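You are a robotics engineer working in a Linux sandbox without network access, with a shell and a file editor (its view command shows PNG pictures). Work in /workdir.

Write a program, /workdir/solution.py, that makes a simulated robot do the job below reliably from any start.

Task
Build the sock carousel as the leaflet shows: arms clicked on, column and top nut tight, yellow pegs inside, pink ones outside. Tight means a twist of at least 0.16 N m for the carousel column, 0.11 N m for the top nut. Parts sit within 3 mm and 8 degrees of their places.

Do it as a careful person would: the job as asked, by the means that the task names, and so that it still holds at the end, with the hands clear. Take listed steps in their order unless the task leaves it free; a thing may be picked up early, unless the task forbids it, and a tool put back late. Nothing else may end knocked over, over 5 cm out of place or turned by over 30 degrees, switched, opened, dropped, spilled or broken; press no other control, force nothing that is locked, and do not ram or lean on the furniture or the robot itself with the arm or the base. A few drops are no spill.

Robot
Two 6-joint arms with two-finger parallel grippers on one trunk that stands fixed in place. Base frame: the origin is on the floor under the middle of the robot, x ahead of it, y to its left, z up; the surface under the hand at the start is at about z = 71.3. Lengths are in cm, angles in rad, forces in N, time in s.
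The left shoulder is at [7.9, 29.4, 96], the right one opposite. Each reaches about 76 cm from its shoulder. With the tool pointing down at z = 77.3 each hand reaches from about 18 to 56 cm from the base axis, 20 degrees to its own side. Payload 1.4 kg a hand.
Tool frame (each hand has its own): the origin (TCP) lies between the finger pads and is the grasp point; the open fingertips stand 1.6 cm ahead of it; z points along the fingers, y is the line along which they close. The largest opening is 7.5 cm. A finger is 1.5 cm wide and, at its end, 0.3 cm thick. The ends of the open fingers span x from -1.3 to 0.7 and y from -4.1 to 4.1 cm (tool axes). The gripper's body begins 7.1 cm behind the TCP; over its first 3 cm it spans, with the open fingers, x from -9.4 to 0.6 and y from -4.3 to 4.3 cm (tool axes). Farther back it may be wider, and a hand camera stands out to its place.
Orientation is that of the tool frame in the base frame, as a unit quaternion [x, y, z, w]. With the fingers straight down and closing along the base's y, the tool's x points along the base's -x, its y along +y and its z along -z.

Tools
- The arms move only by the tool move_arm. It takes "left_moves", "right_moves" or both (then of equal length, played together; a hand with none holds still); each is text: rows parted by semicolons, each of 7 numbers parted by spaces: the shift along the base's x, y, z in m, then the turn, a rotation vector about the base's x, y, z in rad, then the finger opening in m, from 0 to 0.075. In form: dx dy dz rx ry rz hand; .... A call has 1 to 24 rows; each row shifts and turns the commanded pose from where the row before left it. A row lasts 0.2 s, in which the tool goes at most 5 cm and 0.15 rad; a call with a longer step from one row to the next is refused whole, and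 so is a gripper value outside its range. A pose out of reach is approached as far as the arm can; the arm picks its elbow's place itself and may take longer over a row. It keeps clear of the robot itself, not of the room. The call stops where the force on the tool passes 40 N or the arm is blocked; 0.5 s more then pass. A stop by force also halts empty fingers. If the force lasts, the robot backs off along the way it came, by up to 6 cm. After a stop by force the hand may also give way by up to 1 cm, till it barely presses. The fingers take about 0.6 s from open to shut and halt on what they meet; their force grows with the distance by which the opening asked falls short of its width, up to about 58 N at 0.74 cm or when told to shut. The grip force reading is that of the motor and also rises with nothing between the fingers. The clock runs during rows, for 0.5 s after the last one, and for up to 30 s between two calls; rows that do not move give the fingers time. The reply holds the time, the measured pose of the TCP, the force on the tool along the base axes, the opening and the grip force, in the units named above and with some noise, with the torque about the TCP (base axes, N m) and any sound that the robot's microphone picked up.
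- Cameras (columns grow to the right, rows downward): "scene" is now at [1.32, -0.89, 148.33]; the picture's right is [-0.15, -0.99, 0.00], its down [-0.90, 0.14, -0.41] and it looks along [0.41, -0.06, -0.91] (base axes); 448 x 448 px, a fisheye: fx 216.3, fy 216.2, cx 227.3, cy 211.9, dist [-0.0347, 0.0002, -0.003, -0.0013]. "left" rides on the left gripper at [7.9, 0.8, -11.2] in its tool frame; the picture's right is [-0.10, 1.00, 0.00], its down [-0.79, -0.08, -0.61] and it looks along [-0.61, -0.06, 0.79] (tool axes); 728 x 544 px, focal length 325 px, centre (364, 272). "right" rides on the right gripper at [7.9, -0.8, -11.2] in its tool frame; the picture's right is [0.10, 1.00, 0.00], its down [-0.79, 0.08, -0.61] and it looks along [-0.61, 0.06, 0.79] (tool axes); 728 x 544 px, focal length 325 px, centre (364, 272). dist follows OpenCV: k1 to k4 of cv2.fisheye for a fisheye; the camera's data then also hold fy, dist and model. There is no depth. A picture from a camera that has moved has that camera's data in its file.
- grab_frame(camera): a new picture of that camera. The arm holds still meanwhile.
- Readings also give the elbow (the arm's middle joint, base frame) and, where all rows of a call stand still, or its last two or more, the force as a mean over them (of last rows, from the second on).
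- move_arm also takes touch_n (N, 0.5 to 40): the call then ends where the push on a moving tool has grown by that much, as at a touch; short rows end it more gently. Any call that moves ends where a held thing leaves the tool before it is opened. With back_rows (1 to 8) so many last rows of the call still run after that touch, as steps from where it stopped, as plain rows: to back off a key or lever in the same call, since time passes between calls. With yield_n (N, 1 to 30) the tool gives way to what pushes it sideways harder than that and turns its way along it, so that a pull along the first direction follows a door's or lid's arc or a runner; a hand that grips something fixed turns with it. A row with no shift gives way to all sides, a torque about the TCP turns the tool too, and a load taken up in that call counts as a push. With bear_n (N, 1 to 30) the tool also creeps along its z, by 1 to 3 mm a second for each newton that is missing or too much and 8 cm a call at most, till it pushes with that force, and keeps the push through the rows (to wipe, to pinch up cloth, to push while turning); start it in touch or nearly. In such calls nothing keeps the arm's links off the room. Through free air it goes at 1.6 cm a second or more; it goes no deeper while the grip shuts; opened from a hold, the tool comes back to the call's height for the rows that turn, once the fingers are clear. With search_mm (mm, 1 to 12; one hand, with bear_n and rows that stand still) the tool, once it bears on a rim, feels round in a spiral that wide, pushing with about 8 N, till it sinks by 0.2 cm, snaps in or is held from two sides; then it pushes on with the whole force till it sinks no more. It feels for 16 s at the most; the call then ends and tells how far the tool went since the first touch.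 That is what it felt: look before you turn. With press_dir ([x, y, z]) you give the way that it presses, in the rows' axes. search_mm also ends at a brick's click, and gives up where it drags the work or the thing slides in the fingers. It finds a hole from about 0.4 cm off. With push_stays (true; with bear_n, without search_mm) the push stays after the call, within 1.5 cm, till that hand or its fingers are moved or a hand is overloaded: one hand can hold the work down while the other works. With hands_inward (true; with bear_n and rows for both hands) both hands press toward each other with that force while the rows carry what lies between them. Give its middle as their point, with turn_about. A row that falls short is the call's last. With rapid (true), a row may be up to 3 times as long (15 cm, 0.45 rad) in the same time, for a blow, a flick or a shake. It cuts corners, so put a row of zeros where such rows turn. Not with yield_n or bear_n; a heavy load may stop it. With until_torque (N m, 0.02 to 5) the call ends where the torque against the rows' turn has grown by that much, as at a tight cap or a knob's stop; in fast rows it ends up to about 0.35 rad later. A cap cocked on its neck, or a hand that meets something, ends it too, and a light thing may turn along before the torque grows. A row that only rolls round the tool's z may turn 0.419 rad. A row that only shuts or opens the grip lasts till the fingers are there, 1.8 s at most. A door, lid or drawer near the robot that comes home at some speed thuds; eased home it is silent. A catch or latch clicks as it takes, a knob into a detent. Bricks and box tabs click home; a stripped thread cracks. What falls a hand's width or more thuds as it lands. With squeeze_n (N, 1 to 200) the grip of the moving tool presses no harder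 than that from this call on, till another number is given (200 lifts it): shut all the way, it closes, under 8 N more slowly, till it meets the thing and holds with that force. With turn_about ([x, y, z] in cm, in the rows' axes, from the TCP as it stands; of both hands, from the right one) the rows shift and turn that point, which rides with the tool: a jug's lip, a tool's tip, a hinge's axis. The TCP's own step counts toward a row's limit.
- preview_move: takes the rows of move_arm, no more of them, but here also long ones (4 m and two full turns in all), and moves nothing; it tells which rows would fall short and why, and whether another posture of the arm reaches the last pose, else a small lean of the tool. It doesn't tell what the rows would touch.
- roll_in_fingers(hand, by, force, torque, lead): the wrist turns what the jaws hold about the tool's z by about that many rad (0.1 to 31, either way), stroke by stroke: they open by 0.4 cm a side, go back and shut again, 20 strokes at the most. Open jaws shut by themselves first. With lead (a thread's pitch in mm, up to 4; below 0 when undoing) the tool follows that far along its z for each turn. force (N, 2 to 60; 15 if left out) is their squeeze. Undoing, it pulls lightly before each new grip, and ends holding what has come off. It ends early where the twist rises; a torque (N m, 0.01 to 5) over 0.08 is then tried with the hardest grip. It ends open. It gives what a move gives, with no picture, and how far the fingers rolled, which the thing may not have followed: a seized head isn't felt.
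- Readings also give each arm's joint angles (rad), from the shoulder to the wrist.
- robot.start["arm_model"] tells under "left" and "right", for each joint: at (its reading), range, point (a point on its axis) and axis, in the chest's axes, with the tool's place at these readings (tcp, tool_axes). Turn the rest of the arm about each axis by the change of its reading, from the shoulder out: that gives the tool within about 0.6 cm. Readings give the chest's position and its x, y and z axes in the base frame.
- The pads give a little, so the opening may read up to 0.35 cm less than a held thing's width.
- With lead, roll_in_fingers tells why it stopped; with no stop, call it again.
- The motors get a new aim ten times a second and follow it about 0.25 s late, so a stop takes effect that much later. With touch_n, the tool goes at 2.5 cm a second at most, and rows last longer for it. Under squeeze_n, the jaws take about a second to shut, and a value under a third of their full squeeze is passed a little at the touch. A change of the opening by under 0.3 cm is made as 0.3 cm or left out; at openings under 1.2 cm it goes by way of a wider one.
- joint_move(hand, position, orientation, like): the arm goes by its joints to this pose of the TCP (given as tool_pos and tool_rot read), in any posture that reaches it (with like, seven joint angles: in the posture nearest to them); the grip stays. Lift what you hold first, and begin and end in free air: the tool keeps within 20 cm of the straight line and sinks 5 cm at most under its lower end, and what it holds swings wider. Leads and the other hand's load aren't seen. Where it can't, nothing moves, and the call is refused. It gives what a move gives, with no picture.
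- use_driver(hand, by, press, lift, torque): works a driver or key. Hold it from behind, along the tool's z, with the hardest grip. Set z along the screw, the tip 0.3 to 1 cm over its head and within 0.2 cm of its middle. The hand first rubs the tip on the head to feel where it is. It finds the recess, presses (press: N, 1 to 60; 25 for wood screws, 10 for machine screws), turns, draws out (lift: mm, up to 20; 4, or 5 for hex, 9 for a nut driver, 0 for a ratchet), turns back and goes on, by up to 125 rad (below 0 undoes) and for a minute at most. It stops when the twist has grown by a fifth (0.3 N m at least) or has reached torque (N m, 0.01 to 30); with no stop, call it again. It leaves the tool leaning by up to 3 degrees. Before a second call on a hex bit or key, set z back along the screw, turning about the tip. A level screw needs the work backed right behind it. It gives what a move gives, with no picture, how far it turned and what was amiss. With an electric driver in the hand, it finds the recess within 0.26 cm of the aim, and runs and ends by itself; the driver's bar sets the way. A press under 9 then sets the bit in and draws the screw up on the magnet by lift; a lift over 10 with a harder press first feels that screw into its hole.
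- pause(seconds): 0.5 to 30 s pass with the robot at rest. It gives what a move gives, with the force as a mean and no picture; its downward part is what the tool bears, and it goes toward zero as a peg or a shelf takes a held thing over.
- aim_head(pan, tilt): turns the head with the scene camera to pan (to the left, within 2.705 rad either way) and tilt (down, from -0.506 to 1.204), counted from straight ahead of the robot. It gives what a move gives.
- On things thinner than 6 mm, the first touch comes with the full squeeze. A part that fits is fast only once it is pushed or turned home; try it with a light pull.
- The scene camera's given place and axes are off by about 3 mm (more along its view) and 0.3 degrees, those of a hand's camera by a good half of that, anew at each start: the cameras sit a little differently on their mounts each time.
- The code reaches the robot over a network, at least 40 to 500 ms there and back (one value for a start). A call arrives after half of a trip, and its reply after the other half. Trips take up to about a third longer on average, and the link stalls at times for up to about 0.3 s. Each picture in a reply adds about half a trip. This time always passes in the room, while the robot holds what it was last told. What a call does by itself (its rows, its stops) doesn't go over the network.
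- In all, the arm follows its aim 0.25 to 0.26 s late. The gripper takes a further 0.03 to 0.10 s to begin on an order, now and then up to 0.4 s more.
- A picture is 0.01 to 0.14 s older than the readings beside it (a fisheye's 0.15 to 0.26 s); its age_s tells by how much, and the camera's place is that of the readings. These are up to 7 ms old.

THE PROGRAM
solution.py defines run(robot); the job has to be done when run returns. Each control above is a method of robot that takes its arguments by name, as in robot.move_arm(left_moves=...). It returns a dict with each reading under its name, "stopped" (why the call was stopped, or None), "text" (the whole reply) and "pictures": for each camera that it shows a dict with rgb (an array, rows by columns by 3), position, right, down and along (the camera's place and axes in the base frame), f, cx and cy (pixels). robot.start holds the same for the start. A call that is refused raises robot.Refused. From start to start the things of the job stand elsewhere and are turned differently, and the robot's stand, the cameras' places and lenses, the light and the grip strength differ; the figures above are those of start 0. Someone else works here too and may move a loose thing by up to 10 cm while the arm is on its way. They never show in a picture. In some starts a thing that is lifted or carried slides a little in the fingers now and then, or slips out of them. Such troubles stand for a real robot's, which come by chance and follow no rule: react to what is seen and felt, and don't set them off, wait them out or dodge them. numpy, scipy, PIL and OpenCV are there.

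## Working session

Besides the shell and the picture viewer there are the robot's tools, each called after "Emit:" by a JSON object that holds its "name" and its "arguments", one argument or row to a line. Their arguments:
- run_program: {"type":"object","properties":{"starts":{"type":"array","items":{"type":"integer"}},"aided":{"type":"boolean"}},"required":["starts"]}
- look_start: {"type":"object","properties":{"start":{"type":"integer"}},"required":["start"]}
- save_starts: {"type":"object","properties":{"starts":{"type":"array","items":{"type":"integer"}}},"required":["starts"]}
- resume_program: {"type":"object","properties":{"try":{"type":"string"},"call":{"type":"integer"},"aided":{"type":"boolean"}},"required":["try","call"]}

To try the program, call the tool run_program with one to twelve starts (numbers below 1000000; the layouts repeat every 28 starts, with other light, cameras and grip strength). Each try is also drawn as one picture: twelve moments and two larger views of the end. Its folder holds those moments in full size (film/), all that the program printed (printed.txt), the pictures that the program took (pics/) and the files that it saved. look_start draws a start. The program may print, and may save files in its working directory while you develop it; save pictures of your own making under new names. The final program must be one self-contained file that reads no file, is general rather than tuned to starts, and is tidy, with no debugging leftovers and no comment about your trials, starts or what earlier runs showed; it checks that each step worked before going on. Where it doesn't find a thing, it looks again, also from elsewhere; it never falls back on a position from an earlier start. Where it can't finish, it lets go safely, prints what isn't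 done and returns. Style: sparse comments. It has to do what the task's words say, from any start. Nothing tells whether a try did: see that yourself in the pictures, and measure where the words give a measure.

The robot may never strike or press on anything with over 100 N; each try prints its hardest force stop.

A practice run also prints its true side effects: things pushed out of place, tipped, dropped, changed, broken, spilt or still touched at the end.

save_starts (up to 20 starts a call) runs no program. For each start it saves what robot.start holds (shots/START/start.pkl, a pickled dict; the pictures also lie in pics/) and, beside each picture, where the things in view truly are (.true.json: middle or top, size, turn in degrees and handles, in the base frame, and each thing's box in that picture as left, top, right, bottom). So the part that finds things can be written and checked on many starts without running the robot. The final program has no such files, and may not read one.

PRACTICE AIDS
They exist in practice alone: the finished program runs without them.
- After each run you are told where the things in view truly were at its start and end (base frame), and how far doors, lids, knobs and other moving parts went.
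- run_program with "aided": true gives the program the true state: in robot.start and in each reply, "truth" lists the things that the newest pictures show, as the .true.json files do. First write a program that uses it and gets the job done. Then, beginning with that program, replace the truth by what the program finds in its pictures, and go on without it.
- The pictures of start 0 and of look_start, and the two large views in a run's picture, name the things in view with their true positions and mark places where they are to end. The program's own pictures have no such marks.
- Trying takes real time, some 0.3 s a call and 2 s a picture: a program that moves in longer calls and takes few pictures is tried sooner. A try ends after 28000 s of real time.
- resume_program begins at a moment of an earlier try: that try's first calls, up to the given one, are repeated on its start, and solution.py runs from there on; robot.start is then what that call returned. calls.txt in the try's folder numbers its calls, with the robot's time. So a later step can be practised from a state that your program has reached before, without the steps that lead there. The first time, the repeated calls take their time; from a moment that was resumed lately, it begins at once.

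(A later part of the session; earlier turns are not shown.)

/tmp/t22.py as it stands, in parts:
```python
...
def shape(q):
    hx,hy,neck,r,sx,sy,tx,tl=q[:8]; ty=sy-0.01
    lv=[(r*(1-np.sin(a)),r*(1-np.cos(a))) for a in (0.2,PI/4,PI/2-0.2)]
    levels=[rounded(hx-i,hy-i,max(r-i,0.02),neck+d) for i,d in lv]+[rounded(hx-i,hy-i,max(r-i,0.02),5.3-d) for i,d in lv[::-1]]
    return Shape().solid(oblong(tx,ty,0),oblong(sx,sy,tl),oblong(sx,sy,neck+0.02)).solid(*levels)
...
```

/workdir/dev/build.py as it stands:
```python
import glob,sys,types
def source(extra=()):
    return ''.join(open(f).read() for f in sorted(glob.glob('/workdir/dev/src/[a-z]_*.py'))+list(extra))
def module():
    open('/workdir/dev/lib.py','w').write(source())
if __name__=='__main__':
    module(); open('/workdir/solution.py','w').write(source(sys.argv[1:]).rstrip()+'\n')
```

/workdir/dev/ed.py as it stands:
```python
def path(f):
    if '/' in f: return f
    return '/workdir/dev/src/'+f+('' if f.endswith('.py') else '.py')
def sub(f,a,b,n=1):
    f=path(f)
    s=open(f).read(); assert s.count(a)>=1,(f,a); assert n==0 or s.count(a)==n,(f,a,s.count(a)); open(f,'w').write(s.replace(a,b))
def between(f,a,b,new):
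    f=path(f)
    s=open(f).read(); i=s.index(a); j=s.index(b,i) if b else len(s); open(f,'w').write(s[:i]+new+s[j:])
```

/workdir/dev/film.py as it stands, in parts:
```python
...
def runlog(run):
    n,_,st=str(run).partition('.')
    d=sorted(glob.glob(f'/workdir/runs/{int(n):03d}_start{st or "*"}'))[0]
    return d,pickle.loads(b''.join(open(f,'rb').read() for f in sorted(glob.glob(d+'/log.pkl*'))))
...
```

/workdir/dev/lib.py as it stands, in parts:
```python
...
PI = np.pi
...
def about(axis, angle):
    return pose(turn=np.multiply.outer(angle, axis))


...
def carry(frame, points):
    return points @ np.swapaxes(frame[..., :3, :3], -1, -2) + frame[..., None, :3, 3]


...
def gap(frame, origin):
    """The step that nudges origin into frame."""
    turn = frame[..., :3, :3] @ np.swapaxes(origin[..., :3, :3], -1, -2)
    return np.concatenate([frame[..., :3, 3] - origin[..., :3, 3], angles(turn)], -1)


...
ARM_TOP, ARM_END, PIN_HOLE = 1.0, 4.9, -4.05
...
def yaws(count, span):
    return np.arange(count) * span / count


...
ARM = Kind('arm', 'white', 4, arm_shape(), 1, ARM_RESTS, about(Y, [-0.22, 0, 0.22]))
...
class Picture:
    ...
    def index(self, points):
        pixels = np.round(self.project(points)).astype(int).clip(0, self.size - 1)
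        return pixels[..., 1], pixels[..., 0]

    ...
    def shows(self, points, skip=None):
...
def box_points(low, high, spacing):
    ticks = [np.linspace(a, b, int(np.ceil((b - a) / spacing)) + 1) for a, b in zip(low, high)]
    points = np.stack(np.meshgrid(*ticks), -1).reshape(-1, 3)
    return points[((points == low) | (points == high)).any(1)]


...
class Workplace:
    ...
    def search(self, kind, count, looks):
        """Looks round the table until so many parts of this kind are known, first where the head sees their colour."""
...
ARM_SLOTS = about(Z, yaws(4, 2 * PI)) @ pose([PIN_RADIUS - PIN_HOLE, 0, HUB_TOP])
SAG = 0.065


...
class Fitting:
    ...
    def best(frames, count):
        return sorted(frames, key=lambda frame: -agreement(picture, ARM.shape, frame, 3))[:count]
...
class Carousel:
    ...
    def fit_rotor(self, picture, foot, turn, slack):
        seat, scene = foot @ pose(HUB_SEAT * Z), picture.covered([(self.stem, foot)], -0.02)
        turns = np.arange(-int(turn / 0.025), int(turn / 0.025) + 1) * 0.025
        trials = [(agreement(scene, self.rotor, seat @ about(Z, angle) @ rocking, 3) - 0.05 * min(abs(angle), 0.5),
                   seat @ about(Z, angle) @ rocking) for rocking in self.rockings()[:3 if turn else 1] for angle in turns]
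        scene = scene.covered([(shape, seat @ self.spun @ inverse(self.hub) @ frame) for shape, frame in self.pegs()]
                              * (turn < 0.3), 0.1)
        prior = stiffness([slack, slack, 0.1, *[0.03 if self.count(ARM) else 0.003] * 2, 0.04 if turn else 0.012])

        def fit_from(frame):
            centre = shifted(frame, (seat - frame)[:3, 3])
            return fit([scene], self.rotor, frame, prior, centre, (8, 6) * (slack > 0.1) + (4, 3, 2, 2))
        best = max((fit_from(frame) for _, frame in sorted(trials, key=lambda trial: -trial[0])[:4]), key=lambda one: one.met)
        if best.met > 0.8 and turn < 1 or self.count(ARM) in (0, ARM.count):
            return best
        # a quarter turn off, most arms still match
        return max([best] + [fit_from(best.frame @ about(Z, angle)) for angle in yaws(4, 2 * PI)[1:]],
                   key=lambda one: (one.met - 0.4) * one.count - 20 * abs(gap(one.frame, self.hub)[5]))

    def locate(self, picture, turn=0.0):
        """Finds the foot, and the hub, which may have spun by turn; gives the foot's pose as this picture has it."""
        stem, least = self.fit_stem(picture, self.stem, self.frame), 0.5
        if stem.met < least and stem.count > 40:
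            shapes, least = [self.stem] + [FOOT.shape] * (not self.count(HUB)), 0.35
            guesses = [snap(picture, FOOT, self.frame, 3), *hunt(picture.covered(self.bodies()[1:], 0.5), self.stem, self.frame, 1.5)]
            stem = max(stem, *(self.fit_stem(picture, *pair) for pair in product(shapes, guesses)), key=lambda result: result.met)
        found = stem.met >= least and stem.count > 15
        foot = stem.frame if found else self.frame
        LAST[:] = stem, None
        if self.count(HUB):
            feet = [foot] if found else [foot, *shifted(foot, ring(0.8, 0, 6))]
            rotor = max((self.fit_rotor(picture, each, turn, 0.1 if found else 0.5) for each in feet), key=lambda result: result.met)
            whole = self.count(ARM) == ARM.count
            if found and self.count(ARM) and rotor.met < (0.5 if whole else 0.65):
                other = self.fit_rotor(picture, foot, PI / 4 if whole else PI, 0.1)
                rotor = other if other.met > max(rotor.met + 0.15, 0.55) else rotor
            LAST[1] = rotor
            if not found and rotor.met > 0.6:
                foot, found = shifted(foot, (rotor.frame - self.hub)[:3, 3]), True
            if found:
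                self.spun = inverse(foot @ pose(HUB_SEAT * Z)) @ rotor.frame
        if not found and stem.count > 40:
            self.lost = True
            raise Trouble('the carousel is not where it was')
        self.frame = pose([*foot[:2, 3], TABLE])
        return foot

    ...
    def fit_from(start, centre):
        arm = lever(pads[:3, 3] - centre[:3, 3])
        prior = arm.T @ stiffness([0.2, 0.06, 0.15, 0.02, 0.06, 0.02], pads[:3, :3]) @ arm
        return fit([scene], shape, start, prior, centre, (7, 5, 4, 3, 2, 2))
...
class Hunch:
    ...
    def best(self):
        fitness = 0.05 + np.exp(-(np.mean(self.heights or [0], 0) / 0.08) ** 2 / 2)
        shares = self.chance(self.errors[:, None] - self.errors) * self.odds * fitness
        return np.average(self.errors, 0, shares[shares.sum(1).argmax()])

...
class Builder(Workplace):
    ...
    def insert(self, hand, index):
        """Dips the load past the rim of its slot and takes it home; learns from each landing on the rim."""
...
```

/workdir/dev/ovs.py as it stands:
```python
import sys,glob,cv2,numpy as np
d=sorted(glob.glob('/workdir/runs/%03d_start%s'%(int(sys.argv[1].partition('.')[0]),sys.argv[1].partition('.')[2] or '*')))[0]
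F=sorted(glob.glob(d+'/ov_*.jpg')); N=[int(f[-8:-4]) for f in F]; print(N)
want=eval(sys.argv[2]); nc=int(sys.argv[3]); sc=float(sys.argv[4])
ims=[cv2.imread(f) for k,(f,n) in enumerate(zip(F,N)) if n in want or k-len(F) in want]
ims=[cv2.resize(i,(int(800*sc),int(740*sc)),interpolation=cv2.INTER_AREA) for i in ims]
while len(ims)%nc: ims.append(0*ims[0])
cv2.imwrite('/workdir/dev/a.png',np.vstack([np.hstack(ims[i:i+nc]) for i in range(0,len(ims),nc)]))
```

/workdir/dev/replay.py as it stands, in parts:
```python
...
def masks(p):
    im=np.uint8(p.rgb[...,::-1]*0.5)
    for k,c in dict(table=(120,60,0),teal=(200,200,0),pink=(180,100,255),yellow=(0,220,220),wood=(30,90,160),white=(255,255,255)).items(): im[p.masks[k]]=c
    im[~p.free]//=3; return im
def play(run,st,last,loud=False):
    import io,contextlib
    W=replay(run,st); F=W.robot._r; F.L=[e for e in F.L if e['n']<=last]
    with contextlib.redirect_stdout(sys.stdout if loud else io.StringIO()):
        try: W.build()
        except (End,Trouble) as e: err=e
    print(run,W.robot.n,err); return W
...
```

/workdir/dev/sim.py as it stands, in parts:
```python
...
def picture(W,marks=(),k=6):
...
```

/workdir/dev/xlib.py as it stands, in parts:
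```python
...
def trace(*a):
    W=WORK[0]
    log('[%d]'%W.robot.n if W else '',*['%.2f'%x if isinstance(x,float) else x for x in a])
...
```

```bash
cd /workdir && ls runs/066_start59/ && grep -l "passed its limit" runs/0[4-6]*/calls.txt 2>/dev/null | wc -l; grep -o "passed its limit at [0-9]* N" runs/0[4-6]*/calls.txt runs/0[4-6]*/trace.txt 2>/dev/null | sort | uniq | head -40; cat dev/film.py | head -30
```

```text
calls.txt
film
film.png
log.pkl.00
log.pkl.01
log.pkl.02
log.pkl.03
ov_0119.jpg
ov_0124.jpg
ov_0129.jpg
ov_0131.jpg
ov_0141.jpg
ov_0144.jpg
ov_0180.jpg
ov_0221.jpg
ov_0223.jpg
ov_0227.jpg
ov_0229.jpg
ov_0244.jpg
ov_0253.jpg
ov_0256.jpg
ov_0260.jpg
ov_0262.jpg
ov_0264.jpg
ov_0269.jpg
ov_0273.jpg
ov_0306.jpg
ov_0312.jpg
ov_0316.jpg
ov_0318.jpg
ov_0321.jpg
ov_0324.jpg
ov_0328.jpg
ov_0332.jpg
ov_0344.jpg
ov_0349.jpg
ov_0354.jpg
ov_0356.jpg
ov_0361.jpg
ov_0365.jpg
ov_0374.jpg
ov_0376.jpg
ov_0382.jpg
ov_0387.jpg
ov_0389.jpg
ov_0392.jpg
ov_0449.jpg
ov_0451.jpg
ov_0456.jpg
ov_0458.jpg
ov_0461.jpg
ov_0481.jpg
ov_0487.jpg
ov_0507.jpg
ov_0513.jpg
ov_0519.jpg
ov_0525.jpg
ov_0531.jpg
ov_0537.jpg
ov_0540.jpg
ov_0542.jpg
ov_0608.jpg
ov_0614.jpg
ov_0621.jpg
ov_0626.jpg
ov_0631.jpg
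ov_0633.jpg
ov_0636.jpg
ov_0638.jpg
ov_0642.jpg
ov_0646.jpg
ov_0656.jpg
ov_0660.jpg
ov_0666.jpg
ov_0670.jpg
ov_0672.jpg
ov_0674.jpg
ov_0680.jpg
ov_0682.jpg
ov_0691.jpg
ov_0694.jpg
ov_0753.jpg
ov_0801.jpg
ov_0833.jpg
ov_0835.jpg
ov_0839.jpg
ov_0841.jpg
ov_0850.jpg
ov_0859.jpg
ov_0861.jpg
ov_0866.jpg
ov_0868.jpg
ov_0870.jpg
ov_0878.jpg
ov_0888.jpg
ov_0890.jpg
ov_0896.jpg
ov_0898.jpg
ov_0913.jpg
ov_0924.jpg
ov_0926.jpg
ov_0929.jpg
ov_0933.jpg
ov_0935.jpg
ov_0944.jpg
ov_0956.jpg
ov_0958.jpg
ov_0963.jpg
ov_0965.jpg
ov_0969.jpg
ov_0973.jpg
ov_0983.jpg
ov_0985.jpg
ov_0987.jpg
ov_0996.jpg
ov_0999.jpg
ov_1005.jpg
ov_1009.jpg
ov_1011.jpg
ov_1025.jpg
ov_1027.jpg
ov_1032.jpg
ov_1044.jpg
ov_1046.jpg
ov_1052.jpg
ov_1056.jpg
ov_1058.jpg
ov_1064.jpg
ov_1076.jpg
ov_1078.jpg
ov_1090.jpg
ov_1092.jpg
ov_1099.jpg
ov_1104.jpg
ov_1106.jpg
ov_1119.jpg
ov_1124.jpg
ov_1126.jpg
ov_1128.jpg
pics
printed.txt
solution.py
state_1032.pkl
state_107.pkl
state_1078.pkl
state_1124.pkl
state_141.pkl
state_211.pkl
state_244.pkl
state_273.pkl
state_332.pkl
state_365.pkl
state_435.pkl
state_45.pkl
state_498.pkl
state_593.pkl
state_646.pkl
state_66.pkl
state_680.pkl
state_691.pkl
state_822.pkl
state_850.pkl
state_86.pkl
state_878.pkl
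state_913.pkl
state_944.pkl
state_987.pkl
trace.txt
0
"""python3 dev/film.py RUN 'call numbers' ncols scale box"""
import pickle,sys,cv2,numpy as np,glob
def runlog(run):
    n,_,st=str(run).partition('.')
    d=sorted(glob.glob(f'/workdir/runs/{int(n):03d}_start{st or "*"}'))[0]
    return d,pickle.loads(b''.join(open(f,'rb').read() for f in sorted(glob.glob(d+'/log.pkl*'))))
def shots(L):
    for e in L['log']:
        for c,p in (e.get('r',{}).get('pictures') or {}).items(): yield e['n'],c,p,e
def dec(p): return dict(p,rgb=cv2.imdecode(p['rgb'],1))
if __name__=='__main__':
    d,L=runlog(sys.argv[1]); P=list(shots(L)); print([n for n,*_ in P])
    want=eval(sys.argv[2]); nc=int(sys.argv[3]); sc=float(sys.argv[4]); x0,y0,x1,y1=eval(sys.argv[5]) if len(sys.argv)>5 else (0,0,728,420)
    ims=[]
    for k,(n,c,p,e) in enumerate(P):
        if n in want or k-len(P) in want:
            im=dec(p)['rgb'][...,::-1]
            if im.shape[1]!=728: im=cv2.copyMakeBorder(im,0,96,0,280,0)
            im=cv2.resize(im[y0:y1,x0:x1],None,fx=sc,fy=sc,interpolation=cv2.INTER_CUBIC if sc>1 else cv2.INTER_AREA)
            cv2.putText(im,'%d %s'%(n,c[0]),(5,20),0,0.6,(0,255,255),2); ims.append(im)
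    while len(ims)%nc: ims.append(np.zeros_like(ims[0]))
    cv2.imwrite('/workdir/dev/a.png',np.vstack([np.hstack(ims[i:i+nc]) for i in range(0,len(ims),nc)]))
```

```bash
cd /workdir && cat > /tmp/stops.py <<'E'
import sys,glob,re
sys.path.insert(0,'/workdir/dev')
from film import runlog
for d in sorted(glob.glob('/workdir/runs/0[56]*_start*')):
    m=re.search(r'(\d+)_start(\d+)',d)
    if int(m.group(1))<54: continue
    try: L=runlog('%d.%s'%(int(m.group(1)),m.group(2)))[1]['log']
    except Exception as e: print(d,'no log'); continue
    out=[]
    for e in L:
        s=(e.get('r') or {}).get('stopped') or ''
        if s and 'torque' not in s[:120] and 'twist' not in s[:120]:
            k=re.search(r'at (\d+) N',s)
            out.append((e['n'],k.group(1) if k else s[20:70]))
    print(d[-12:],len(L),out)
E
timeout 550 python3 /tmp/stops.py 2>&1 | grep -v "\[\]$" | cut -c1-250; ls -d runs/05[4-9]* runs/06* | wc -l; df -h /workdir | tail -1
```

```text
/workdir/runs/055_start11 no log
/workdir/runs/055_start22 no log
/workdir/runs/056_start12 no log
/workdir/runs/056_start15 no log
/workdir/runs/056_start19 no log
/workdir/runs/057_start35 no log
/workdir/runs/058_start12 no log
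/workdir/runs/058_start17 no log
/workdir/runs/058_start35 no log
/workdir/runs/059_start0 no log
/workdir/runs/059_start10 no log
/workdir/runs/059_start12 no log
/workdir/runs/059_start25 no log
/workdir/runs/059_start26 no log
/workdir/runs/059_start35 no log
/workdir/runs/060_start29 no log
/workdir/runs/060_start33 no log
/workdir/runs/060_start34 no log
/workdir/runs/060_start39 no log
/workdir/runs/060_start41 no log
/workdir/runs/060_start42 no log
/workdir/runs/061_start44 no log
/workdir/runs/061_start46 no log
/workdir/runs/061_start48 no log
/workdir/runs/061_start49 no log
/workdir/runs/061_start51 no log
/workdir/runs/061_start52 no log
/064_start48 339 [(217, 'ght hand): the held thing left the tool; the comma')]
/065_start63 1203 [(1097, 'ft hand): the held thing left the tool; the comman')]
/066_start59 1130 [(462, '151'), (806, 'ght hand): the held thing left the tool; the comma')]
/066_start60 667 [(468, 'ft hand): the held thing left the tool; the comman')]
56
/dev/vda        252G   11G   71G  14% /
```

```bash
cd /workdir && awk -F'[][]' '$2>=276 && $2<=345' runs/066_start58/trace.txt | cut -c1-220 | grep -v "land\|search"; ls runs/066_start58 | grep "ov_03"
```

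```text
   [278] met 0.84/78 0.95/297 dz -0.03 spun [-0.03  0.03 -0.  ] [-0.   0.2 17.5] [(-162.0, 0)] 
[278] inspect arm 1 0.00 met 0.99 137.00 colour 0.98 0.79
[278] unseen 0
[278] move arm 4.47 left [0.] [0.] [1.8] 0 [44.24  0.04 74.49]
[280] confirm arm 0.99 114.00 1.00 1.00 [-0.04  0.06  0.07  0.    0.    0.  ] [ 0.01 -0.01 -0.01]
[282] confirm arm 0.99 138.00 1.00 1.00 [ 0.07  0.   -0.01 -0.   -0.    0.  ] [ 0.01 -0.01 -0.01]
[283] pick miss [ 0.11  0.11 -0.22  0.01 -0.    0.  ]
[287]    held 0.88 62.00 [-3.99  0.06  2.06]
   [287] met 0.85/61 0.93/381 dz -0.02 spun [ 0.04 -0.04 -0.02] [ 0.2 -0.5 17.7] [(-162.0, 0)] SKEW seen -0.2 true 0 ERR arm lean 0 along -0.12 prior -0.20 lat 0.07
[287]    miss [ 5.53 -2.53 -4.46 -0.05 -0.57  2.1 ]
[289]    held 0.74 62.00 [-3.97  0.06  2.04]
   [289] met 0.76/108 0.94/405 dz -0.04 spun [ 0.03 -0.04 -0.02] [ 0.1 -0.5 17.7] [(-162.0, 0)] SKEW seen 0.0 true 0 ERR arm lean 0 along -0.13 prior -0.18 lat 0.04
[289]    miss [ 3.35 -3.78 -1.9   0.04  0.09  3.  ]
[295]    held 0.92 59.00 [-3.96  0.06  2.02]
   [295] met 0.77/100 0.93/406 dz -0.02 spun [ 0.04 -0.02 -0.01] [ 0.1 -0.8 17.7] [(-162.0, 0)] SKEW seen 3.9 true 4 ERR arm lean 0 along -0.18 prior -0.21 lat 0.01
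[295]    miss [-0.13 -0.86  0.08 -0.33  0.2  -0.83]
[300]    held 0.91 59.00 [-3.97  0.06  2.03]
   [300] met 0.79/100 0.92/406 dz -0.03 spun [ 0.05 -0.03 -0.01] [ 0.1 -1.  17.7] [(-162.0, 0)] SKEW seen 3.8 true 3 ERR arm lean 0 along -0.17 prior -0.21 lat 0.01
[300]    miss [-0.19 -0.96  0.11 -0.35  0.12 -0.69]
[301] dip 0.70 [-0.6  0.7  3.2] [([34.2, 18.7, 86.6], 21.0, 2, 86.0)]
   [302] met 0.85/115 0.91/426 dz -0.04 spun [-0.    0.03  0.05] [ 2.4 -0.5 20.4] [(-160.0, 2)] SKEW seen 1.3 true 1 ERR arm lean 0 along -0.10 prior -0.14 lat 0.11
[302] sunk 0.73 [-0.03 -0.01  0.04] [-0.13 -0.02 -0.73]
[302] square [ 0.    0.    0.    0.62 -1.25 -0.86] [-0.6  0.7  3.2]
[303] push 6 [ 0.   0.8 11. ] 
[304] push 12 [-0.4  0.5 14.8] snap
   [306] met 0.82/114 0.91/430 dz -0.03 spun [-0.04  0.01  0.03] [ 1.6  0.3 20.3] [(-160.0, 2)] SKEW seen 1.3 true 1 ERR arm lean 0 along -0.11 prior -0.15 lat 0.06
[306] skew [ 1.08 -1.19  0.   -0.94]
[306] seated [0.5 1.7 3. ] [([34.2, 18.7, 86.4], 21.0, 2, 85.7)]
   [310] met 0.65/56 0.76/439 dz -0.01 spun [-0.2  -0.03 -0.06] [   3.2    0.7 -159.6] [(-160.0, 0)] 
[310] inspect arm 0 0.18 met 0.18 85.00 colour 0.00 0.57
   [315] met 0.87/107 0.73/355 dz 0.09 spun [-0.05 -0.01 -0.03] [   0.8    0.2 -159.7] [(-160.0, 0)] 
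[315] inspect arm 0 0.44 met 0.24 140.00 colour 0.18 0.98
[315] TROUBLE the arm has not stayed in its place 
[315] move arm 5.80 right [0.17] [0.02] [1.8] None [39.09 -3.74 74.49]
[318] confirm arm 0.99 122.00 0.92 1.00 [ 0.04  0.01  0.03 -0.   -0.   -0.  ] [-0.  0. -0.]
[320] confirm arm 0.99 144.00 0.90 1.00 [-0.09  0.01 -0.01 -0.   -0.    0.  ] [-0.01  0.01 -0.01]
[321] pick miss [ 0.08  0.02 -0.02 -0.    0.   -0.  ]
[325]    held 0.96 108.00 [-1.37 -0.01  2.17]
[334] set down [([41.8, -1.9, 74.5], 60.0, 0, 74.0)]
[338] move arm 2.57 left [0.35] [0.96] [1.8] 0 [42.13 -1.88 74.5 ]
[343] confirm arm 0.99 144.00 0.97 0.99 [ 0.12  0.02 -0.    0.   -0.    0.  ] [-0. -0. -0.]
ov_0300.jpg
ov_0302.jpg
ov_0306.jpg
ov_0310.jpg
ov_0315.jpg
ov_0353.jpg
ov_0355.jpg
ov_0361.jpg
ov_0363.jpg
ov_0365.jpg
ov_0369.jpg
ov_0373.jpg
```

```bash
cd /workdir && dev/py dev/ovs.py 66.58 "[306,310,315]" 3 0.9 >/dev/null; cat dev/replay.py | head -70
```

```text
"""from replay import *; W=replay('41', 'state path'): a robot that gives back the logged replies in their order"""
import sys,glob,os; sys.path.insert(0,'/workdir/dev')
import build
exec(build.source(['/workdir/dev/devrun.py','/workdir/dev/xlib.py','/tmp/x.py']))
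QUIET=False
from film import runlog,shots,dec
class End(Exception): pass
class Fake:
    class Refused(Exception): pass
    def __init__(s,L,first=0): s.start=L['start']; s.L=[e for e in L['log'] if e['n']>first]; s.k=0
    def __getattr__(s,name):
        def f(**kw):
            if s.k>=len(s.L): raise End()
            e=s.L[s.k]; s.k+=1
            if e['kind']!=name: raise End('call %d: %s, logged %s'%(e['n'],name,e['kind']))
            if 'r' not in e: raise s.Refused(e['refused'])
            return undo(e)
        return f
def undo(e):
    r=dict(e['r'])
    if r.get('pictures'): r['pictures']={c:dec(p) for c,p in r['pictures'].items()}
    return r
def replay(run,path=None):
    d,L=runlog(run); os.makedirs('/tmp/rep',exist_ok=True); os.chdir('/tmp/rep')
    if path is None: W=WORK[0]=Builder(Logged(Fake(L))); return W
    if isinstance(path,int): path=d+'/state_%d.pkl'%path
    import re; return boot(Fake(L,int(re.findall(r'(\d+)\.pkl',path)[0])),path)[1]
def at(run,path,call):
    """the state at path, with the hands as they were at call, and that call's picture"""
    W=replay(run,path); d,L=runlog(run); pic=None
    for e in L['log']:
        if W.robot.n<e['n']<=call and 'r' in e:
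            r=undo(e)
            if e['kind']!='grab_frame':
                for h in W.hands: h.note(r)
            elif e['n']==call:
                c=e['kw']['camera']; h=W.hands[c=='right']; shot=r['pictures'][c]; W.robot.truth=r.get('truth')
                if c=='scene': return W,None,plan_view(shot)
                h.read(h.reading,camera_pose(shot)@inverse(h.mount)); return W,h,h.develop(shot)
def tile(ims,nc,name='/workdir/dev/a.png'):
    ims=list(ims)
    while len(ims)%nc: ims.append(0*ims[0])
    cv2.imwrite(name,np.vstack([np.hstack(ims[i:i+nc]) for i in range(0,len(ims),nc)]))
def masks(p):
    im=np.uint8(p.rgb[...,::-1]*0.5)
    for k,c in dict(table=(120,60,0),teal=(200,200,0),pink=(180,100,255),yellow=(0,220,220),wood=(30,90,160),white=(255,255,255)).items(): im[p.masks[k]]=c
    im[~p.free]//=3; return im
def play(run,st,last,loud=False):
    import io,contextlib
    W=replay(run,st); F=W.robot._r; F.L=[e for e in F.L if e['n']<=last]
    with contextlib.redirect_stdout(sys.stdout if loud else io.StringIO()):
        try: W.build()
        except (End,Trouble) as e: err=e
    print(run,W.robot.n,err); return W
def texts(run,first,last):
    for e in runlog(run)[1]['log']:
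        if first<=e['n']<=last and e['kind']!='grab_frame':
            if 'r' not in e: print(e['n'],e['refused']); continue
            h='right' if 'right_moves' in e['kw'] or e['kw'].get('hand')=='right' else 'left'
            print(e['n'],h[0],e['r'][h+'_joint angles'],' '.join(l for l in e['r']['text'].split('\n') if not l.startswith(('left_','right_','time','chest','head')))[:200])
```

View /workdir/dev/a.png

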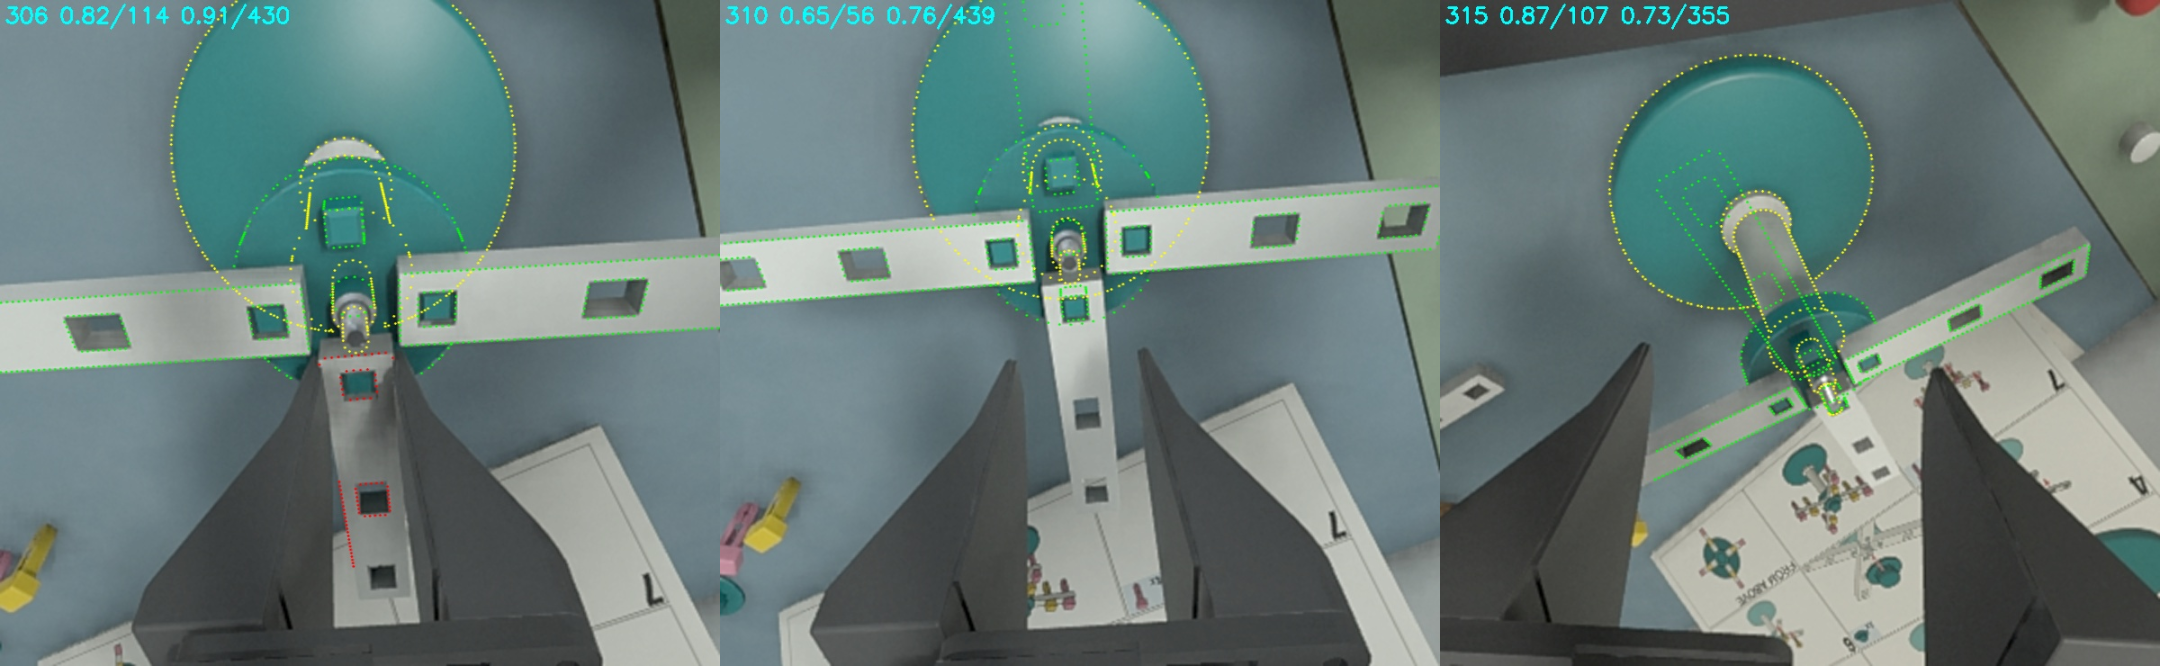

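```bash
cd /workdir && sed -n 72,188p dev/src/b_shapes.py
```

```text
        return points[free], unit(span)[index][free], np.minimum(1, length(span) / count / step)[index][free]

    def on_table(self, frame):
        return shifted(frame, (TABLE - carry(frame, self.corners)[:, 2].min()) * Z)


FOOT_TOP, STUD_TOP = 2.2, 3.6
COLLAR_TOP, SPINDLE_TOP, COLUMN_TOP = 8.5, 10.75, 11.9
HUB_TOP, PIN_TOP, PIN_RADIUS = 1.2, 2.1, 1.95
ARM_TOP, ARM_END, PIN_HOLE = 1.0, 4.9, -4.05
PEG_HOLES = {'yellow': 0.0, 'pink': 3.7}
PEG_NECK, PEG_TOP = 4.0, 5.3
NUT_TOP = 2.0
BLOCK_FLOOR = 0.6


def foot_shape():
    return (Shape().solid(ring(6.6, 0, 64), ring(6.6, 1.18, 64), ring(6.4, 1.38, 64), ring(2, FOOT_TOP, 64))
            .solid(ring(0.38, FOOT_TOP, 12), ring(0.38, STUD_TOP - 0.1, 12), ring(0.28, STUD_TOP, 12)))


def column_shape():
    return (Shape().solid(ring(1.7, 0), ring(1.7, 0.5), ring(1.31, 0.9))
            .solid(ring(1.31, 0.9), ring(1.3, 7.87))
            .solid(ring(1.6, 7.87), ring(1.6, COLLAR_TOP))
            .solid(ring(0.5, COLLAR_TOP, 16), ring(0.5, SPINDLE_TOP - 0.2, 16), ring(0.33, SPINDLE_TOP, 16))
            .solid(ring(0.28, SPINDLE_TOP, 12), ring(0.28, COLUMN_TOP, 12)))


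def pins_shape(shape, shown):
    for x, y, _ in ring(PIN_RADIUS, 0, 4):
        shape.solid(oblong(0.4, 0.4, HUB_TOP, x, y), oblong(0.4, 0.4, PIN_TOP - 0.1, x, y),
                    oblong(0.3, 0.3, PIN_TOP, x, y), creases=[1] * shown, outline=shown)
    return shape


def disc_shape():
    return (Shape().solid(ring(2.84, 0, 48), ring(2.9, 0.06, 48), ring(2.9, HUB_TOP - 0.06, 48), ring(2.84, HUB_TOP, 48))
            .hole(ring(0.53, HUB_TOP, 16)).hole(ring(0.53, 0, 16), -Z))


def arm_shape():
    shape = Shape().solid(oblong(ARM_END, 0.9, 0), oblong(ARM_END, 0.9, ARM_TOP), creases=[1], outline=False)
    shape.hole(oblong(0.43, 0.43, ARM_TOP, PIN_HOLE))
    for x in PEG_HOLES.values():
        shape.hole(oblong(0.66, 0.46, ARM_TOP, x))
    return shape


def nut_shape():
    return (Shape().solid(ring(2.56, 0, 48), ring(2.6, 0.04, 48), ring(2.6, 0.37, 48), ring(2.56, 0.41, 48))
            .solid(ring(1.5, 0.41), ring(1.5, NUT_TOP - 0.2), ring(1.32, NUT_TOP)))


def rounded_box(half, radius, z):
    """The level outlines of a box with rounded edges whose middle is at height z."""
    polar, around = np.radians(np.mgrid[15:180:30, 15:360:30])
    ball = np.sin(polar)[..., None] * outward(around) - np.cos(polar)[..., None] * Z
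    return radius * ball + np.sign(ball) * np.subtract(half, radius) + z * Z


def peg_shape():
    return (Shape().solid(oblong(0.26, 0.37, 0), oblong(0.59, 0.38, 0.66), oblong(0.59, 0.38, PEG_NECK + 0.02))
            .solid(*rounded_box((1.0, 0.7, 0.65), 0.21, (PEG_NECK + PEG_TOP) / 2)))


@dataclass(eq=False)
class Kind:
    """fold: its symmetry about z. rests: the ways it lies on a table, each with the yaws to try and a handicap.
    perches: rough tilts in which it may lie on, or lean against, something else."""
    name: str
    colour: str
    count: int
    shape: Shape
    fold: int
    rests: list
    perches: np.ndarray = ()

    def __post_init__(self):
        self.shape.colour = self.colour

    def on_edge(self, frame):
        return self is ARM and abs(frame[2, 1]) > 0.9

    def like(self, frame, model):
        """The same pose, turned by the part's symmetry to lie nearest to model."""
        if self.on_edge(frame):
            return max(frame @ HALF_TURNS, key=lambda option: (option * model)[:3, :3].sum())
        local = frame[:3, :3].T @ model[:3, :3]
        angle = np.arctan2(local[1, 0] - local[0, 1], local[0, 0] + local[1, 1])
        return frame @ about(Z, angle - wrap(angle, 2 * PI / self.fold) if self.fold else angle)


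def yaws(count, span):
    return np.arange(count) * span / count


UPRIGHT = np.eye(4)
HALF_TURNS = pose(ARM_TOP / 2 * Z, PI * np.array([0 * X, X, Y, Z])) @ pose(-ARM_TOP / 2 * Z)
PEG_RESTS = [(UPRIGHT, yaws(12, PI), 0), (about(X, PI / 2 - 0.07), yaws(24, 2 * PI), 0.04),
             (about(Y, PI / 2 - 0.115), yaws(24, 2 * PI), 0.06)]
PEG_PERCHES = [about(axis, tilt) for axis in (X, Y) for tilt in (0.4, 0.8, 1.15, 1.5, 1.9)]
FOOT = Kind('foot', 'teal', 1, foot_shape(), 0, [(UPRIGHT, [0], 0)])
COLUMN = Kind('column', 'white', 1, column_shape(), 0,
              [(about(Y, PI / 2 + 0.01), yaws(36, 2 * PI), 0), (UPRIGHT, [0], 0)], about(Y, [1.33, 1.58, 1.83]))
HUB = Kind('hub', 'teal', 1, pins_shape(disc_shape(), False), 0, [(UPRIGHT, [0], 0)], [UPRIGHT])
DISC, PINS = disc_shape(), pins_shape(Shape(), True)
ARM_RESTS = [(UPRIGHT, yaws(48, 2 * PI), 0)] + [(about(X, tilt), yaws(24, PI) + turn, 0.05)
                                                for tilt in (-PI / 2, PI / 2) for turn in (0, PI)]
ARM = Kind('arm', 'white', 4, arm_shape(), 1, ARM_RESTS, about(Y, [-0.22, 0, 0.22]))
NUT = Kind('nut', 'teal', 1, nut_shape(), 0, [(UPRIGHT, [0], 0)], [UPRIGHT])
PEGS = {colour: Kind(colour + ' peg', colour, 4, peg_shape(), 2, PEG_RESTS, PEG_PERCHES) for colour in PEG_HOLES}
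BLOCK = Kind('peg block', 'wood', 1, Shape().solid(oblong(4.5, 9, 0), oblong(4.5, 9, 2.4), creases=[1]), 2,
             [(UPRIGHT, yaws(30, PI), 0)])
KINDS = [FOOT, COLUMN, HUB, ARM, NUT, *PEGS.values(), BLOCK]
```

```bash
cd /workdir && sed -n 1,135p dev/src/c_vision.py
```

```text
# ---------------------------------------------------------------- pictures

def finger_shape(side):
    def level(back, front, thickness, z):
        return oblong((front - back) / 2, thickness / 2, z, (front + back) / 2, side * thickness / 2)
    return (Shape().solid(level(-2.2, 0.6, 0.6, 0), level(-0.7, 0.45, 0.3, 1.6))
            .solid(level(-4.0, 0.65, 1.3, -2), level(-2.2, 0.6, 0.6, 0))
            .solid(level(-6.3, 0.7, 2.6, -4), level(-4.0, 0.65, 1.3, -2))
            .solid(level(-10, 0.7, 2.6, -8), level(-10, 0.7, 2.6, -5.3), level(-6.3, 0.7, 2.6, -4)))


FINGERS = {side: finger_shape(side) for side in (-1, 1)}
PALM = Shape().solid(oblong(5.5, 5, -12, -4.8), oblong(5.5, 5, -5.7, -4.8))


def camera_pose(shot):
    frame = pose(shot['position'])
    u, _, v = np.linalg.svd(np.array([shot['right'], shot['down'], shot['along']]).T)
    frame[:3, :3] = u @ v
    return frame


def grow(mask, pixels):
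    size = 2 * abs(int(pixels)) + 1
    kernel = cv2.getStructuringElement(cv2.MORPH_ELLIPSE, (size, size))
    return (cv2.dilate if pixels > 0 else cv2.erode)(mask.astype(np.uint8), kernel) > 0


TINTS = {'yellow': (0.75, 0.75, -1.5), 'pink': (1.5, -1.5, 0)}


class Picture:
    """A pinhole picture with its colour masks. clear lies outside the outlines of all its covers; free also has what
    shows in front of them by its other colour; props is where a known part is seen."""

    def __init__(self, rgb, camera, focal, centre, grey):
        self.rgb, self.camera, self.focal, self.centre = rgb.astype(np.float32), camera, focal, np.array(centre)
        self.size = np.array(rgb.shape[1::-1])
        smooth = cv2.GaussianBlur(self.rgb, (0, 0), 0.8) * (grey.mean() / grey) + 3
        red, blue = np.log(smooth[..., 0] / smooth[..., 1]), np.log(smooth[..., 2] / smooth[..., 1])
        light = smooth.mean(2)
        table = (red < -0.1) & (red > -0.33) & (blue > 0.03)
        self.light = np.median(light[table]) if table.mean() > 0.02 else 2 * grey.mean()
        self.masks = {'table': table, 'teal': red < -0.42, 'pink': (red > 0.17) & (blue > 0.02),
                      'yellow': (blue < -0.3) & (blue + 2.2 * red < -0.2),
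                      'wood': (red > 0.12) & (blue < -0.18) & (blue + 2.2 * red > -0.2),
                      'white': (np.abs(red) < 0.085) & (np.abs(blue) < 0.09) & (light > 0.8 * self.light)}
        self.free = self.clear = np.ones(table.shape, bool)
        self.props = ~self.free
        self.covers, self.view, self.gamma = [], None, 2.7

    @property
    def eye(self):
        return self.camera[:3, 3]

    def project(self, points):
        local = (points - self.eye) @ self.camera[:3, :3]
        return local[..., :2] / np.maximum(local[..., 2:], 0.5) * self.focal + self.centre

    def index(self, points):
        pixels = np.round(self.project(points)).astype(int).clip(0, self.size - 1)
        return pixels[..., 1], pixels[..., 0]

    def depth(self, points):
        return (points - self.eye) @ self.camera[:3, 2]

    def cast(self, pixel, height):
        ray = self.camera[:3, :3] @ np.r_[(pixel - self.centre) / self.focal, 1]
        return self.eye + ray * (height - self.eye[2]) / min(ray[2], -1e-3)

    def shows(self, points, skip=None):
        pixels = self.project(points)
        shown = ((pixels >= 4) & (pixels < self.size - 4)).all(-1) & (self.depth(points) > 2)
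        doubtful = np.flatnonzero(shown)[~self.clear[tuple(pixels[shown].astype(int).T[::-1])]]
        for shape, frame, margin in self.covers:
            if len(doubtful) and shape is not skip:
                back = inverse(frame)
                shown[doubtful] &= ~shape.hides(carry(back, points[doubtful]), point(back, self.eye), margin)
        return shown

    def draw(self, shape, frame, corner=(0, 0), size=None, scale=1.0, holes=False):
        """The outline of a shape, filled, in a window of the picture."""
        mask = np.zeros(tuple(self.size if size is None else size)[::-1], np.uint8)

        def fill(points, value):
            points = carry(frame, points)
            if self.depth(points).max() > 0.5:
                pixels = (self.project(points) - corner + 0.5) * scale - 0.5
                cv2.fillConvexPoly(mask, cv2.convexHull(np.int32(pixels.clip(-5000, 5000) * 16)), value, cv2.LINE_8, 4)
        for solid in shape.solids:
            fill(solid, 1)
        for rim, facing in shape.holes if holes else ():
            if (self.eye - point(frame, rim[0])) @ frame[:3, :3] @ facing > 0:
                fill(rim, 0)
        return mask > 0

    def window(self, shape, frame, margin):
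        pixels = self.project(carry(frame, shape.corners)).clip(-300, self.size + 300)
        corner = np.floor(pixels.min(0) - margin).astype(int)
        return corner, np.ceil(pixels.max(0) + margin).astype(int) - corner

    def cover(self, shape, frame, margin):
        outside = ~grow(self.draw(shape, frame), 1.5 + abs(margin) * self.focal / 10)
        self.covers, self.clear = self.covers + [(shape, frame, margin)], self.clear & outside
        for colour in ('yellow', 'pink', 'teal', 'white'):
            if shape.colour not in (None, colour):
                outside = outside | self.masks[colour]
        self.free, self.props = self.free & outside, self.props | ~outside if shape.colour else self.props

    def covered(self, bodies, margin):
        twin = copy.copy(self)
        for shape, frame in bodies:
            twin.cover(shape, frame, margin)
        return twin

    def tinted(self, colour):
        """For the pegs' colours, a twin that shows how much there is of it rather than light and shade."""
        twin = copy.copy(self)
        if colour in TINTS:
            twin.rgb, twin.gamma = np.dstack([self.rgb @ np.float32(TINTS[colour])] * 3), 1
        return twin

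    def cover_hand(self, tool, opening):
        self.cover(PALM, tool, 0.2)
        for side, finger in FINGERS.items():
            self.cover(finger, tool @ pose(side * opening / 2 * Y), 0.13)


def crop(image, corner, size):
    return cv2.warpAffine(image.astype(np.float32), np.float32([[1, 0, -corner[0]], [0, 1, -corner[1]]]),
                          (int(size[0]), int(size[1])), flags=cv2.INTER_NEAREST)


def find_edges(picture, pixels, normals, reach):
    """Distance along each normal to the nearest strong edge, and its strength. Blur is even only in linear light."""
```

```bash
cd /workdir && cat > /tmp/e.py <<'E'
from ed import *
between('h_build',"        if best.met > 0.8 and turn < 1 or","    def locate(self",'''        # a quarter turn off, most edges still match, so the colour round each pin tells which ones bear arms
        roots = carry(best.frame @ ARM_SLOTS, ARM_ROOT).reshape(-1, 3)
        white, teal = (picture.masks[colour][picture.index(roots)] & scene.shows(roots) for colour in ('white', 'teal'))
        borne, arms = (1.0 * white - teal).reshape(4, -1).mean(1), [(ARM, index) in self.filled for index in range(4)]
        quarters = best.frame @ about(Z, yaws(4, 2 * PI))
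        scores = [np.roll(arms, k) @ borne + 0.8 * (k == 0) - 0.05 * abs(gap(quarters[k], self.hub)[5]) for k in range(4)]
        trace('      borne', borne, np.array(arms) * 1.0, np.argmax(scores))
        return fit_from(quarters[np.argmax(scores)]) if np.argmax(scores) else best

''')
sub('h_build',"SAG = 0.065\n","ARM_ROOT = box_points((PIN_HOLE - 0.6, -0.7, 0), (PIN_HOLE + 0.75, 0.7, 0), 0.25)\nSAG = 0.065\n")
E
dev/py /tmp/e.py; cat > /tmp/t.py <<'E'
import sys
from replay import *
run,st,last=sys.argv[1],int(sys.argv[2]),int(sys.argv[3])
play(run,st,last,True)
E
ls runs/066_start58/state* runs/066_start59/state_2* runs/066_start80/state_[23]*| tr '\n' ' '; (dev/py /tmp/t.py 66.58 212 312 | grep "borne\|66.58" | cut -c1-120) & (dev/py /tmp/t.py 66.80 224 380 > /tmp/o2.txt); wait;  grep "borne\|66.80" /tmp/o2.txt | cut -c1-120
```

```text
runs/066_start58/state_111.pkl runs/066_start58/state_177.pkl runs/066_start58/state_212.pkl runs/066_start58/state_243.pkl runs/066_start58/state_278.pkl runs/066_start58/state_338.pkl runs/066_start58/state_373.pkl runs/066_start58/state_45.pkl runs/066_start58/state_66.pkl runs/066_start59/state_211.pkl runs/066_start59/state_244.pkl runs/066_start59/state_273.pkl runs/066_start80/state_224.pkl runs/066_start80/state_253.pkl runs/066_start80/state_322.pkl runs/066_start80/state_346.pkl runs/066_start80/state_380.pkl [225]       borne [-1.   -1.   -1.   -0.86] [0. 0. 0. 0.] 0
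[227]       borne [-1.   -1.   -1.   -0.55] [0. 0. 0. 0.] 0
[233]       borne [-1.   -1.   -1.   -0.39] [0. 0. 0. 0.] 0
[235]       borne [-1. -1. -1.  0.] [0. 0. 0. 0.] 0
[239]       borne [-1. -1. -1.  0.] [0. 0. 0. 0.] 0
[243]       borne [-1.   -1.   -1.    0.53] [0. 0. 0. 1.] 0
[253]       borne [-0.86  0.   -0.1   0.  ] [0. 0. 0. 1.] 0
[256]       borne [-0.9   0.   -0.29  0.  ] [0. 0. 0. 1.] 0
[262]       borne [-0.78  0.   -0.55  0.  ] [0. 0. 0. 1.] 0
[264]       borne [-0.53  0.   -0.33  0.  ] [0. 0. 0. 1.] 0
[267]       borne [-0.47  0.   -0.35  0.  ] [0. 0. 0. 1.] 0
[270]       borne [-0.45  0.   -0.35  0.  ] [0. 0. 0. 1.] 0
[274]       borne [-0.47  0.   -0.22  0.08] [0. 0. 0. 1.] 0
[278]       borne [-1.    1.   -1.    0.37] [0. 1. 0. 1.] 0
[287]       borne [-0.71  0.53 -1.    0.43] [0. 1. 0. 1.] 0
[289]       borne [-0.57  0.49 -1.    0.51] [0. 1. 0. 1.] 0
[295]       borne [-0.31  0.47 -1.    0.45] [0. 1. 0. 1.] 0
[300]       borne [-0.31  0.45 -1.    0.53] [0. 1. 0. 1.] 0
[302]       borne [ 0.    0.53 -1.    0.49] [0. 1. 0. 1.] 0
[306]       borne [ 0.    0.53 -1.    0.51] [0. 1. 0. 1.] 0
[310]       borne [ 0.57  0.57 -1.    0.53] [1. 1. 0. 1.] 0
[310]       borne [ 0.57  0.49 -1.    0.47] [1. 1. 0. 1.] 0
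66.58 312 
[234]       borne [-0.71 -1.   -1.   -1.  ] [0. 0. 0. 0.] 0
[236]       borne [-0.55 -1.   -1.   -1.  ] [0. 0. 0. 0.] 0
[240]       borne [-0.43 -1.   -1.   -1.  ] [0. 0. 0. 0.] 0
[243]       borne [-0.39 -1.   -1.   -1.  ] [0. 0. 0. 0.] 0
[245]       borne [ 0.   -0.98 -1.   -1.  ] [0. 0. 0. 0.] 0
[249]       borne [ 0.   -0.98 -1.   -1.  ] [0. 0. 0. 0.] 0
[253]       borne [ 0.33 -0.96 -1.   -1.  ] [1. 0. 0. 0.] 0
[262]       borne [ 0.45 -0.65 -1.   -1.  ] [1. 0. 0. 0.] 0
[269]       borne [ 1.   -0.16 -1.   -1.  ] [1. 0. 0. 0.] 0
[274]       borne [ 0.94 -0.33 -0.98 -1.  ] [1. 0. 0. 0.] 0
[279]       borne [ 0.96 -0.16 -0.98 -1.  ] [1. 0. 0. 0.] 0
[281]       borne [ 1.   -0.02 -0.96 -1.  ] [1. 0. 0. 0.] 0
[283]       borne [ 0.94 -0.18 -0.98 -1.  ] [1. 0. 0. 0.] 0
[288]       borne [ 0.94 -0.2  -0.98 -1.  ] [1. 0. 0. 0.] 0
[293]       borne [ 0.96 -0.1  -0.98 -1.  ] [1. 0. 0. 0.] 0
[298]       borne [ 0.94 -0.14 -0.96 -1.  ] [1. 0. 0. 0.] 0
[303]       borne [ 0.94 -0.18 -0.98 -1.  ] [1. 0. 0. 0.] 0
[305]       borne [ 0.9   0.   -0.98 -1.  ] [1. 0. 0. 0.] 0
[308]       borne [ 0.88  0.   -0.94 -1.  ] [1. 0. 0. 0.] 0
[311]       borne [ 0.92  0.   -0.96 -1.  ] [1. 0. 0. 0.] 0
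[314]       borne [ 0.96  0.   -0.92 -1.  ] [1. 0. 0. 0.] 0
[318]       borne [ 0.94  0.   -0.98 -1.  ] [1. 0. 0. 0.] 0
[322]       borne [ 0.94  0.27 -1.   -1.  ] [1. 1. 0. 0.] 0
[331]       borne [ 0.43  0.51 -1.   -0.86] [1. 1. 0. 0.] 0
[334]       borne [ 0.45  0.49 -1.   -0.57] [1. 1. 0. 0.] 0
[337]       borne [ 0.51  0.39 -1.   -0.24] [1. 1. 0. 0.] 0
[339]       borne [ 0.59  0.41 -1.    0.  ] [1. 1. 0. 0.] 0
[342]       borne [ 0.57  0.43 -1.    0.  ] [1. 1. 0. 0.] 0
[346]       borne [ 0.45  0.37 -0.98  0.39] [1. 1. 0. 1.] 0
[348]       borne [0.33 0.   0.   0.14] [1. 1. 0. 1.] 0
[348]       borne [0.45 0.29 0.   0.2 ] [1. 1. 0. 1.] 0
[348]       borne [0. 0. 0. 0.] [1. 1. 0. 1.] 0
[348]       borne [0.14 0.   0.   0.  ] [1. 1. 0. 1.] 0
[348]       borne [0.1 0.  0.  0. ] [1. 1. 0. 1.] 0
[348]       borne [-0.14  0.    0.    0.24] [1. 1. 0. 1.] 0
[348]       borne [0.45 0.12 0.   0.31] [1. 1. 0. 1.] 0
[353]       borne [0.31 0.16 0.   0.1 ] [1. 1. 0. 1.] 0
[353]       borne [-0.02  0.    0.   -0.04] [1. 1. 0. 1.] 0
[353]       borne [ 0.22  0.    0.   -0.04] [1. 1. 0. 1.] 0
[353]       borne [0.08 0.   0.   0.18] [1. 1. 0. 1.] 0
[353]       borne [0.33 0.08 0.   0.51] [1. 1. 0. 1.] 0
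[353]       borne [0.55 0.08 0.   0.24] [1. 1. 0. 1.] 0
[353]       borne [0.2  0.35 0.   0.1 ] [1. 1. 0. 1.] 0
[363]       borne [ 0.55  0.49 -0.67  0.41] [1. 1. 0. 1.] 0
[365]       borne [ 0.55  0.49 -0.57  0.49] [1. 1. 0. 1.] 0
[370]       borne [ 0.57  0.53 -0.35  0.61] [1. 1. 0. 1.] 0
[372]       borne [0.55 0.63 0.   0.63] [1. 1. 0. 1.] 0
[376]       borne [0.57 0.61 0.   0.61] [1. 1. 0. 1.] 0
[380]       borne [0.55 0.49 0.29 0.47] [1. 1. 1. 1.] 0
66.80 380 
```

```bash
cd /workdir && awk -F'[][]' '$2>=346 && $2<=363' runs/066_start80/trace.txt | cut -c1-200; awk -F'[][]' '$2>=761 && $2<=777' runs/066_start64/trace.txt | cut -c1-200;  dev/py dev/ovs.py 66.80 "[348,353]" 2 0.9 >/dev/null; cp dev/a.png /tmp/a1.png; ls runs/066_start64 | grep "ov_07[67]"; python3 dev/film.py 66.64 "[763,764,765,766,767,768]" 2 0.9 "0,0,728,544" | tail -1 | grep -o "76[0-9]" | tr '\n' ' '; python3 - <<'E'
import cv2,numpy as np
a=cv2.imread('/tmp/a1.png');b=cv2.imread('/workdir/dev/a.png')
w=max(a.shape[1],b.shape[1])
p=lambda x:cv2.copyMakeBorder(x,0,0,0,w-x.shape[1],0)
cv2.imwrite('/workdir/dev/a.png',np.vstack([p(a),p(b)]))
E
```

```text
   [346] met 0.78/54 0.90/420 dz -0.06 spun [-0.08 -0.   -0.06] [  0.1  -0.1 -37.5] [(-128.0, 0)] 
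[346] inspect arm 3 0.05 met 0.95 122.00 colour 0.92 1.00
[346] unseen 0
[346] spin -1.57
   [348] met 0.92/11 0.92/318 dz 0.00 spun [-0.08 -0.   -0.06] [ -0.   -0.1 -37.6] [(-128.0, 0)] 
   [353] met 0.69/13 0.95/361 dz -0.01 spun [-0.    0.08 -0.06] [  -0.2   -0.1 -124.5] [(145.0, 0)] 
[353] move arm 2.47 left [0.17] [0.02] [1.8] 2 [38.24  4.84 74.5 ]
[355] confirm arm 0.99 114.00 1.00 1.00 [-0.06 -0.02  0.11  0.    0.   -0.  ] [ 0.   -0.   -0.01]
[358] confirm arm 0.99 138.00 1.00 1.00 [ 0.07 -0.05 -0.02 -0.   -0.    0.  ] [ 0.02 -0.02 -0.02]
[359] pick miss [ 0.24 -0.03 -0.14 -0.   -0.    0.  ]
[363]    held 0.86 85.00 [-3.78  0.04  2.85]
   [363] met 0.80/83 0.95/511 dz -0.04 spun [ 0.04  0.03 -0.07] [   0.3   -0.1 -124.5] [(145.0, 0)] SKEW seen 0.6 true 1 ERR arm lean 10 along -0.11 prior -0.25 lat 0.09
[363]    miss [ 10.51 -10.86  -4.31  -0.57  -1.09   8.42]
   [761] met 0.88/165 0.65/305 dz -0.05 spun [-0.01  0.06  0.01] [ 0.2  0.  27.3] [(27.0, 0)] 
[761]    arm 0.96 46.00 [-0.02 -0.01  0.04 -0.01  0.   -0.  ]
[761] inspect pink peg 1 -0.00 met 0.85 44.90 colour 0.95 0.50
[761] unseen 0
[761] spin -2.62
   [767] met 0.26/40 0.79/82 dz 0.00 spun [-0.01  0.06  0.01] [ 0.2  0.2 26.5] [(27.0, 0)] 
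[773] TROUBLE the carousel is not where it was 
[777] move pink peg 2.60 right [0.17] [0.04] [1.38] 0 [ 46.68 -20.47  76.65]
ov_0761.jpg
ov_0767.jpg
761 767 
```

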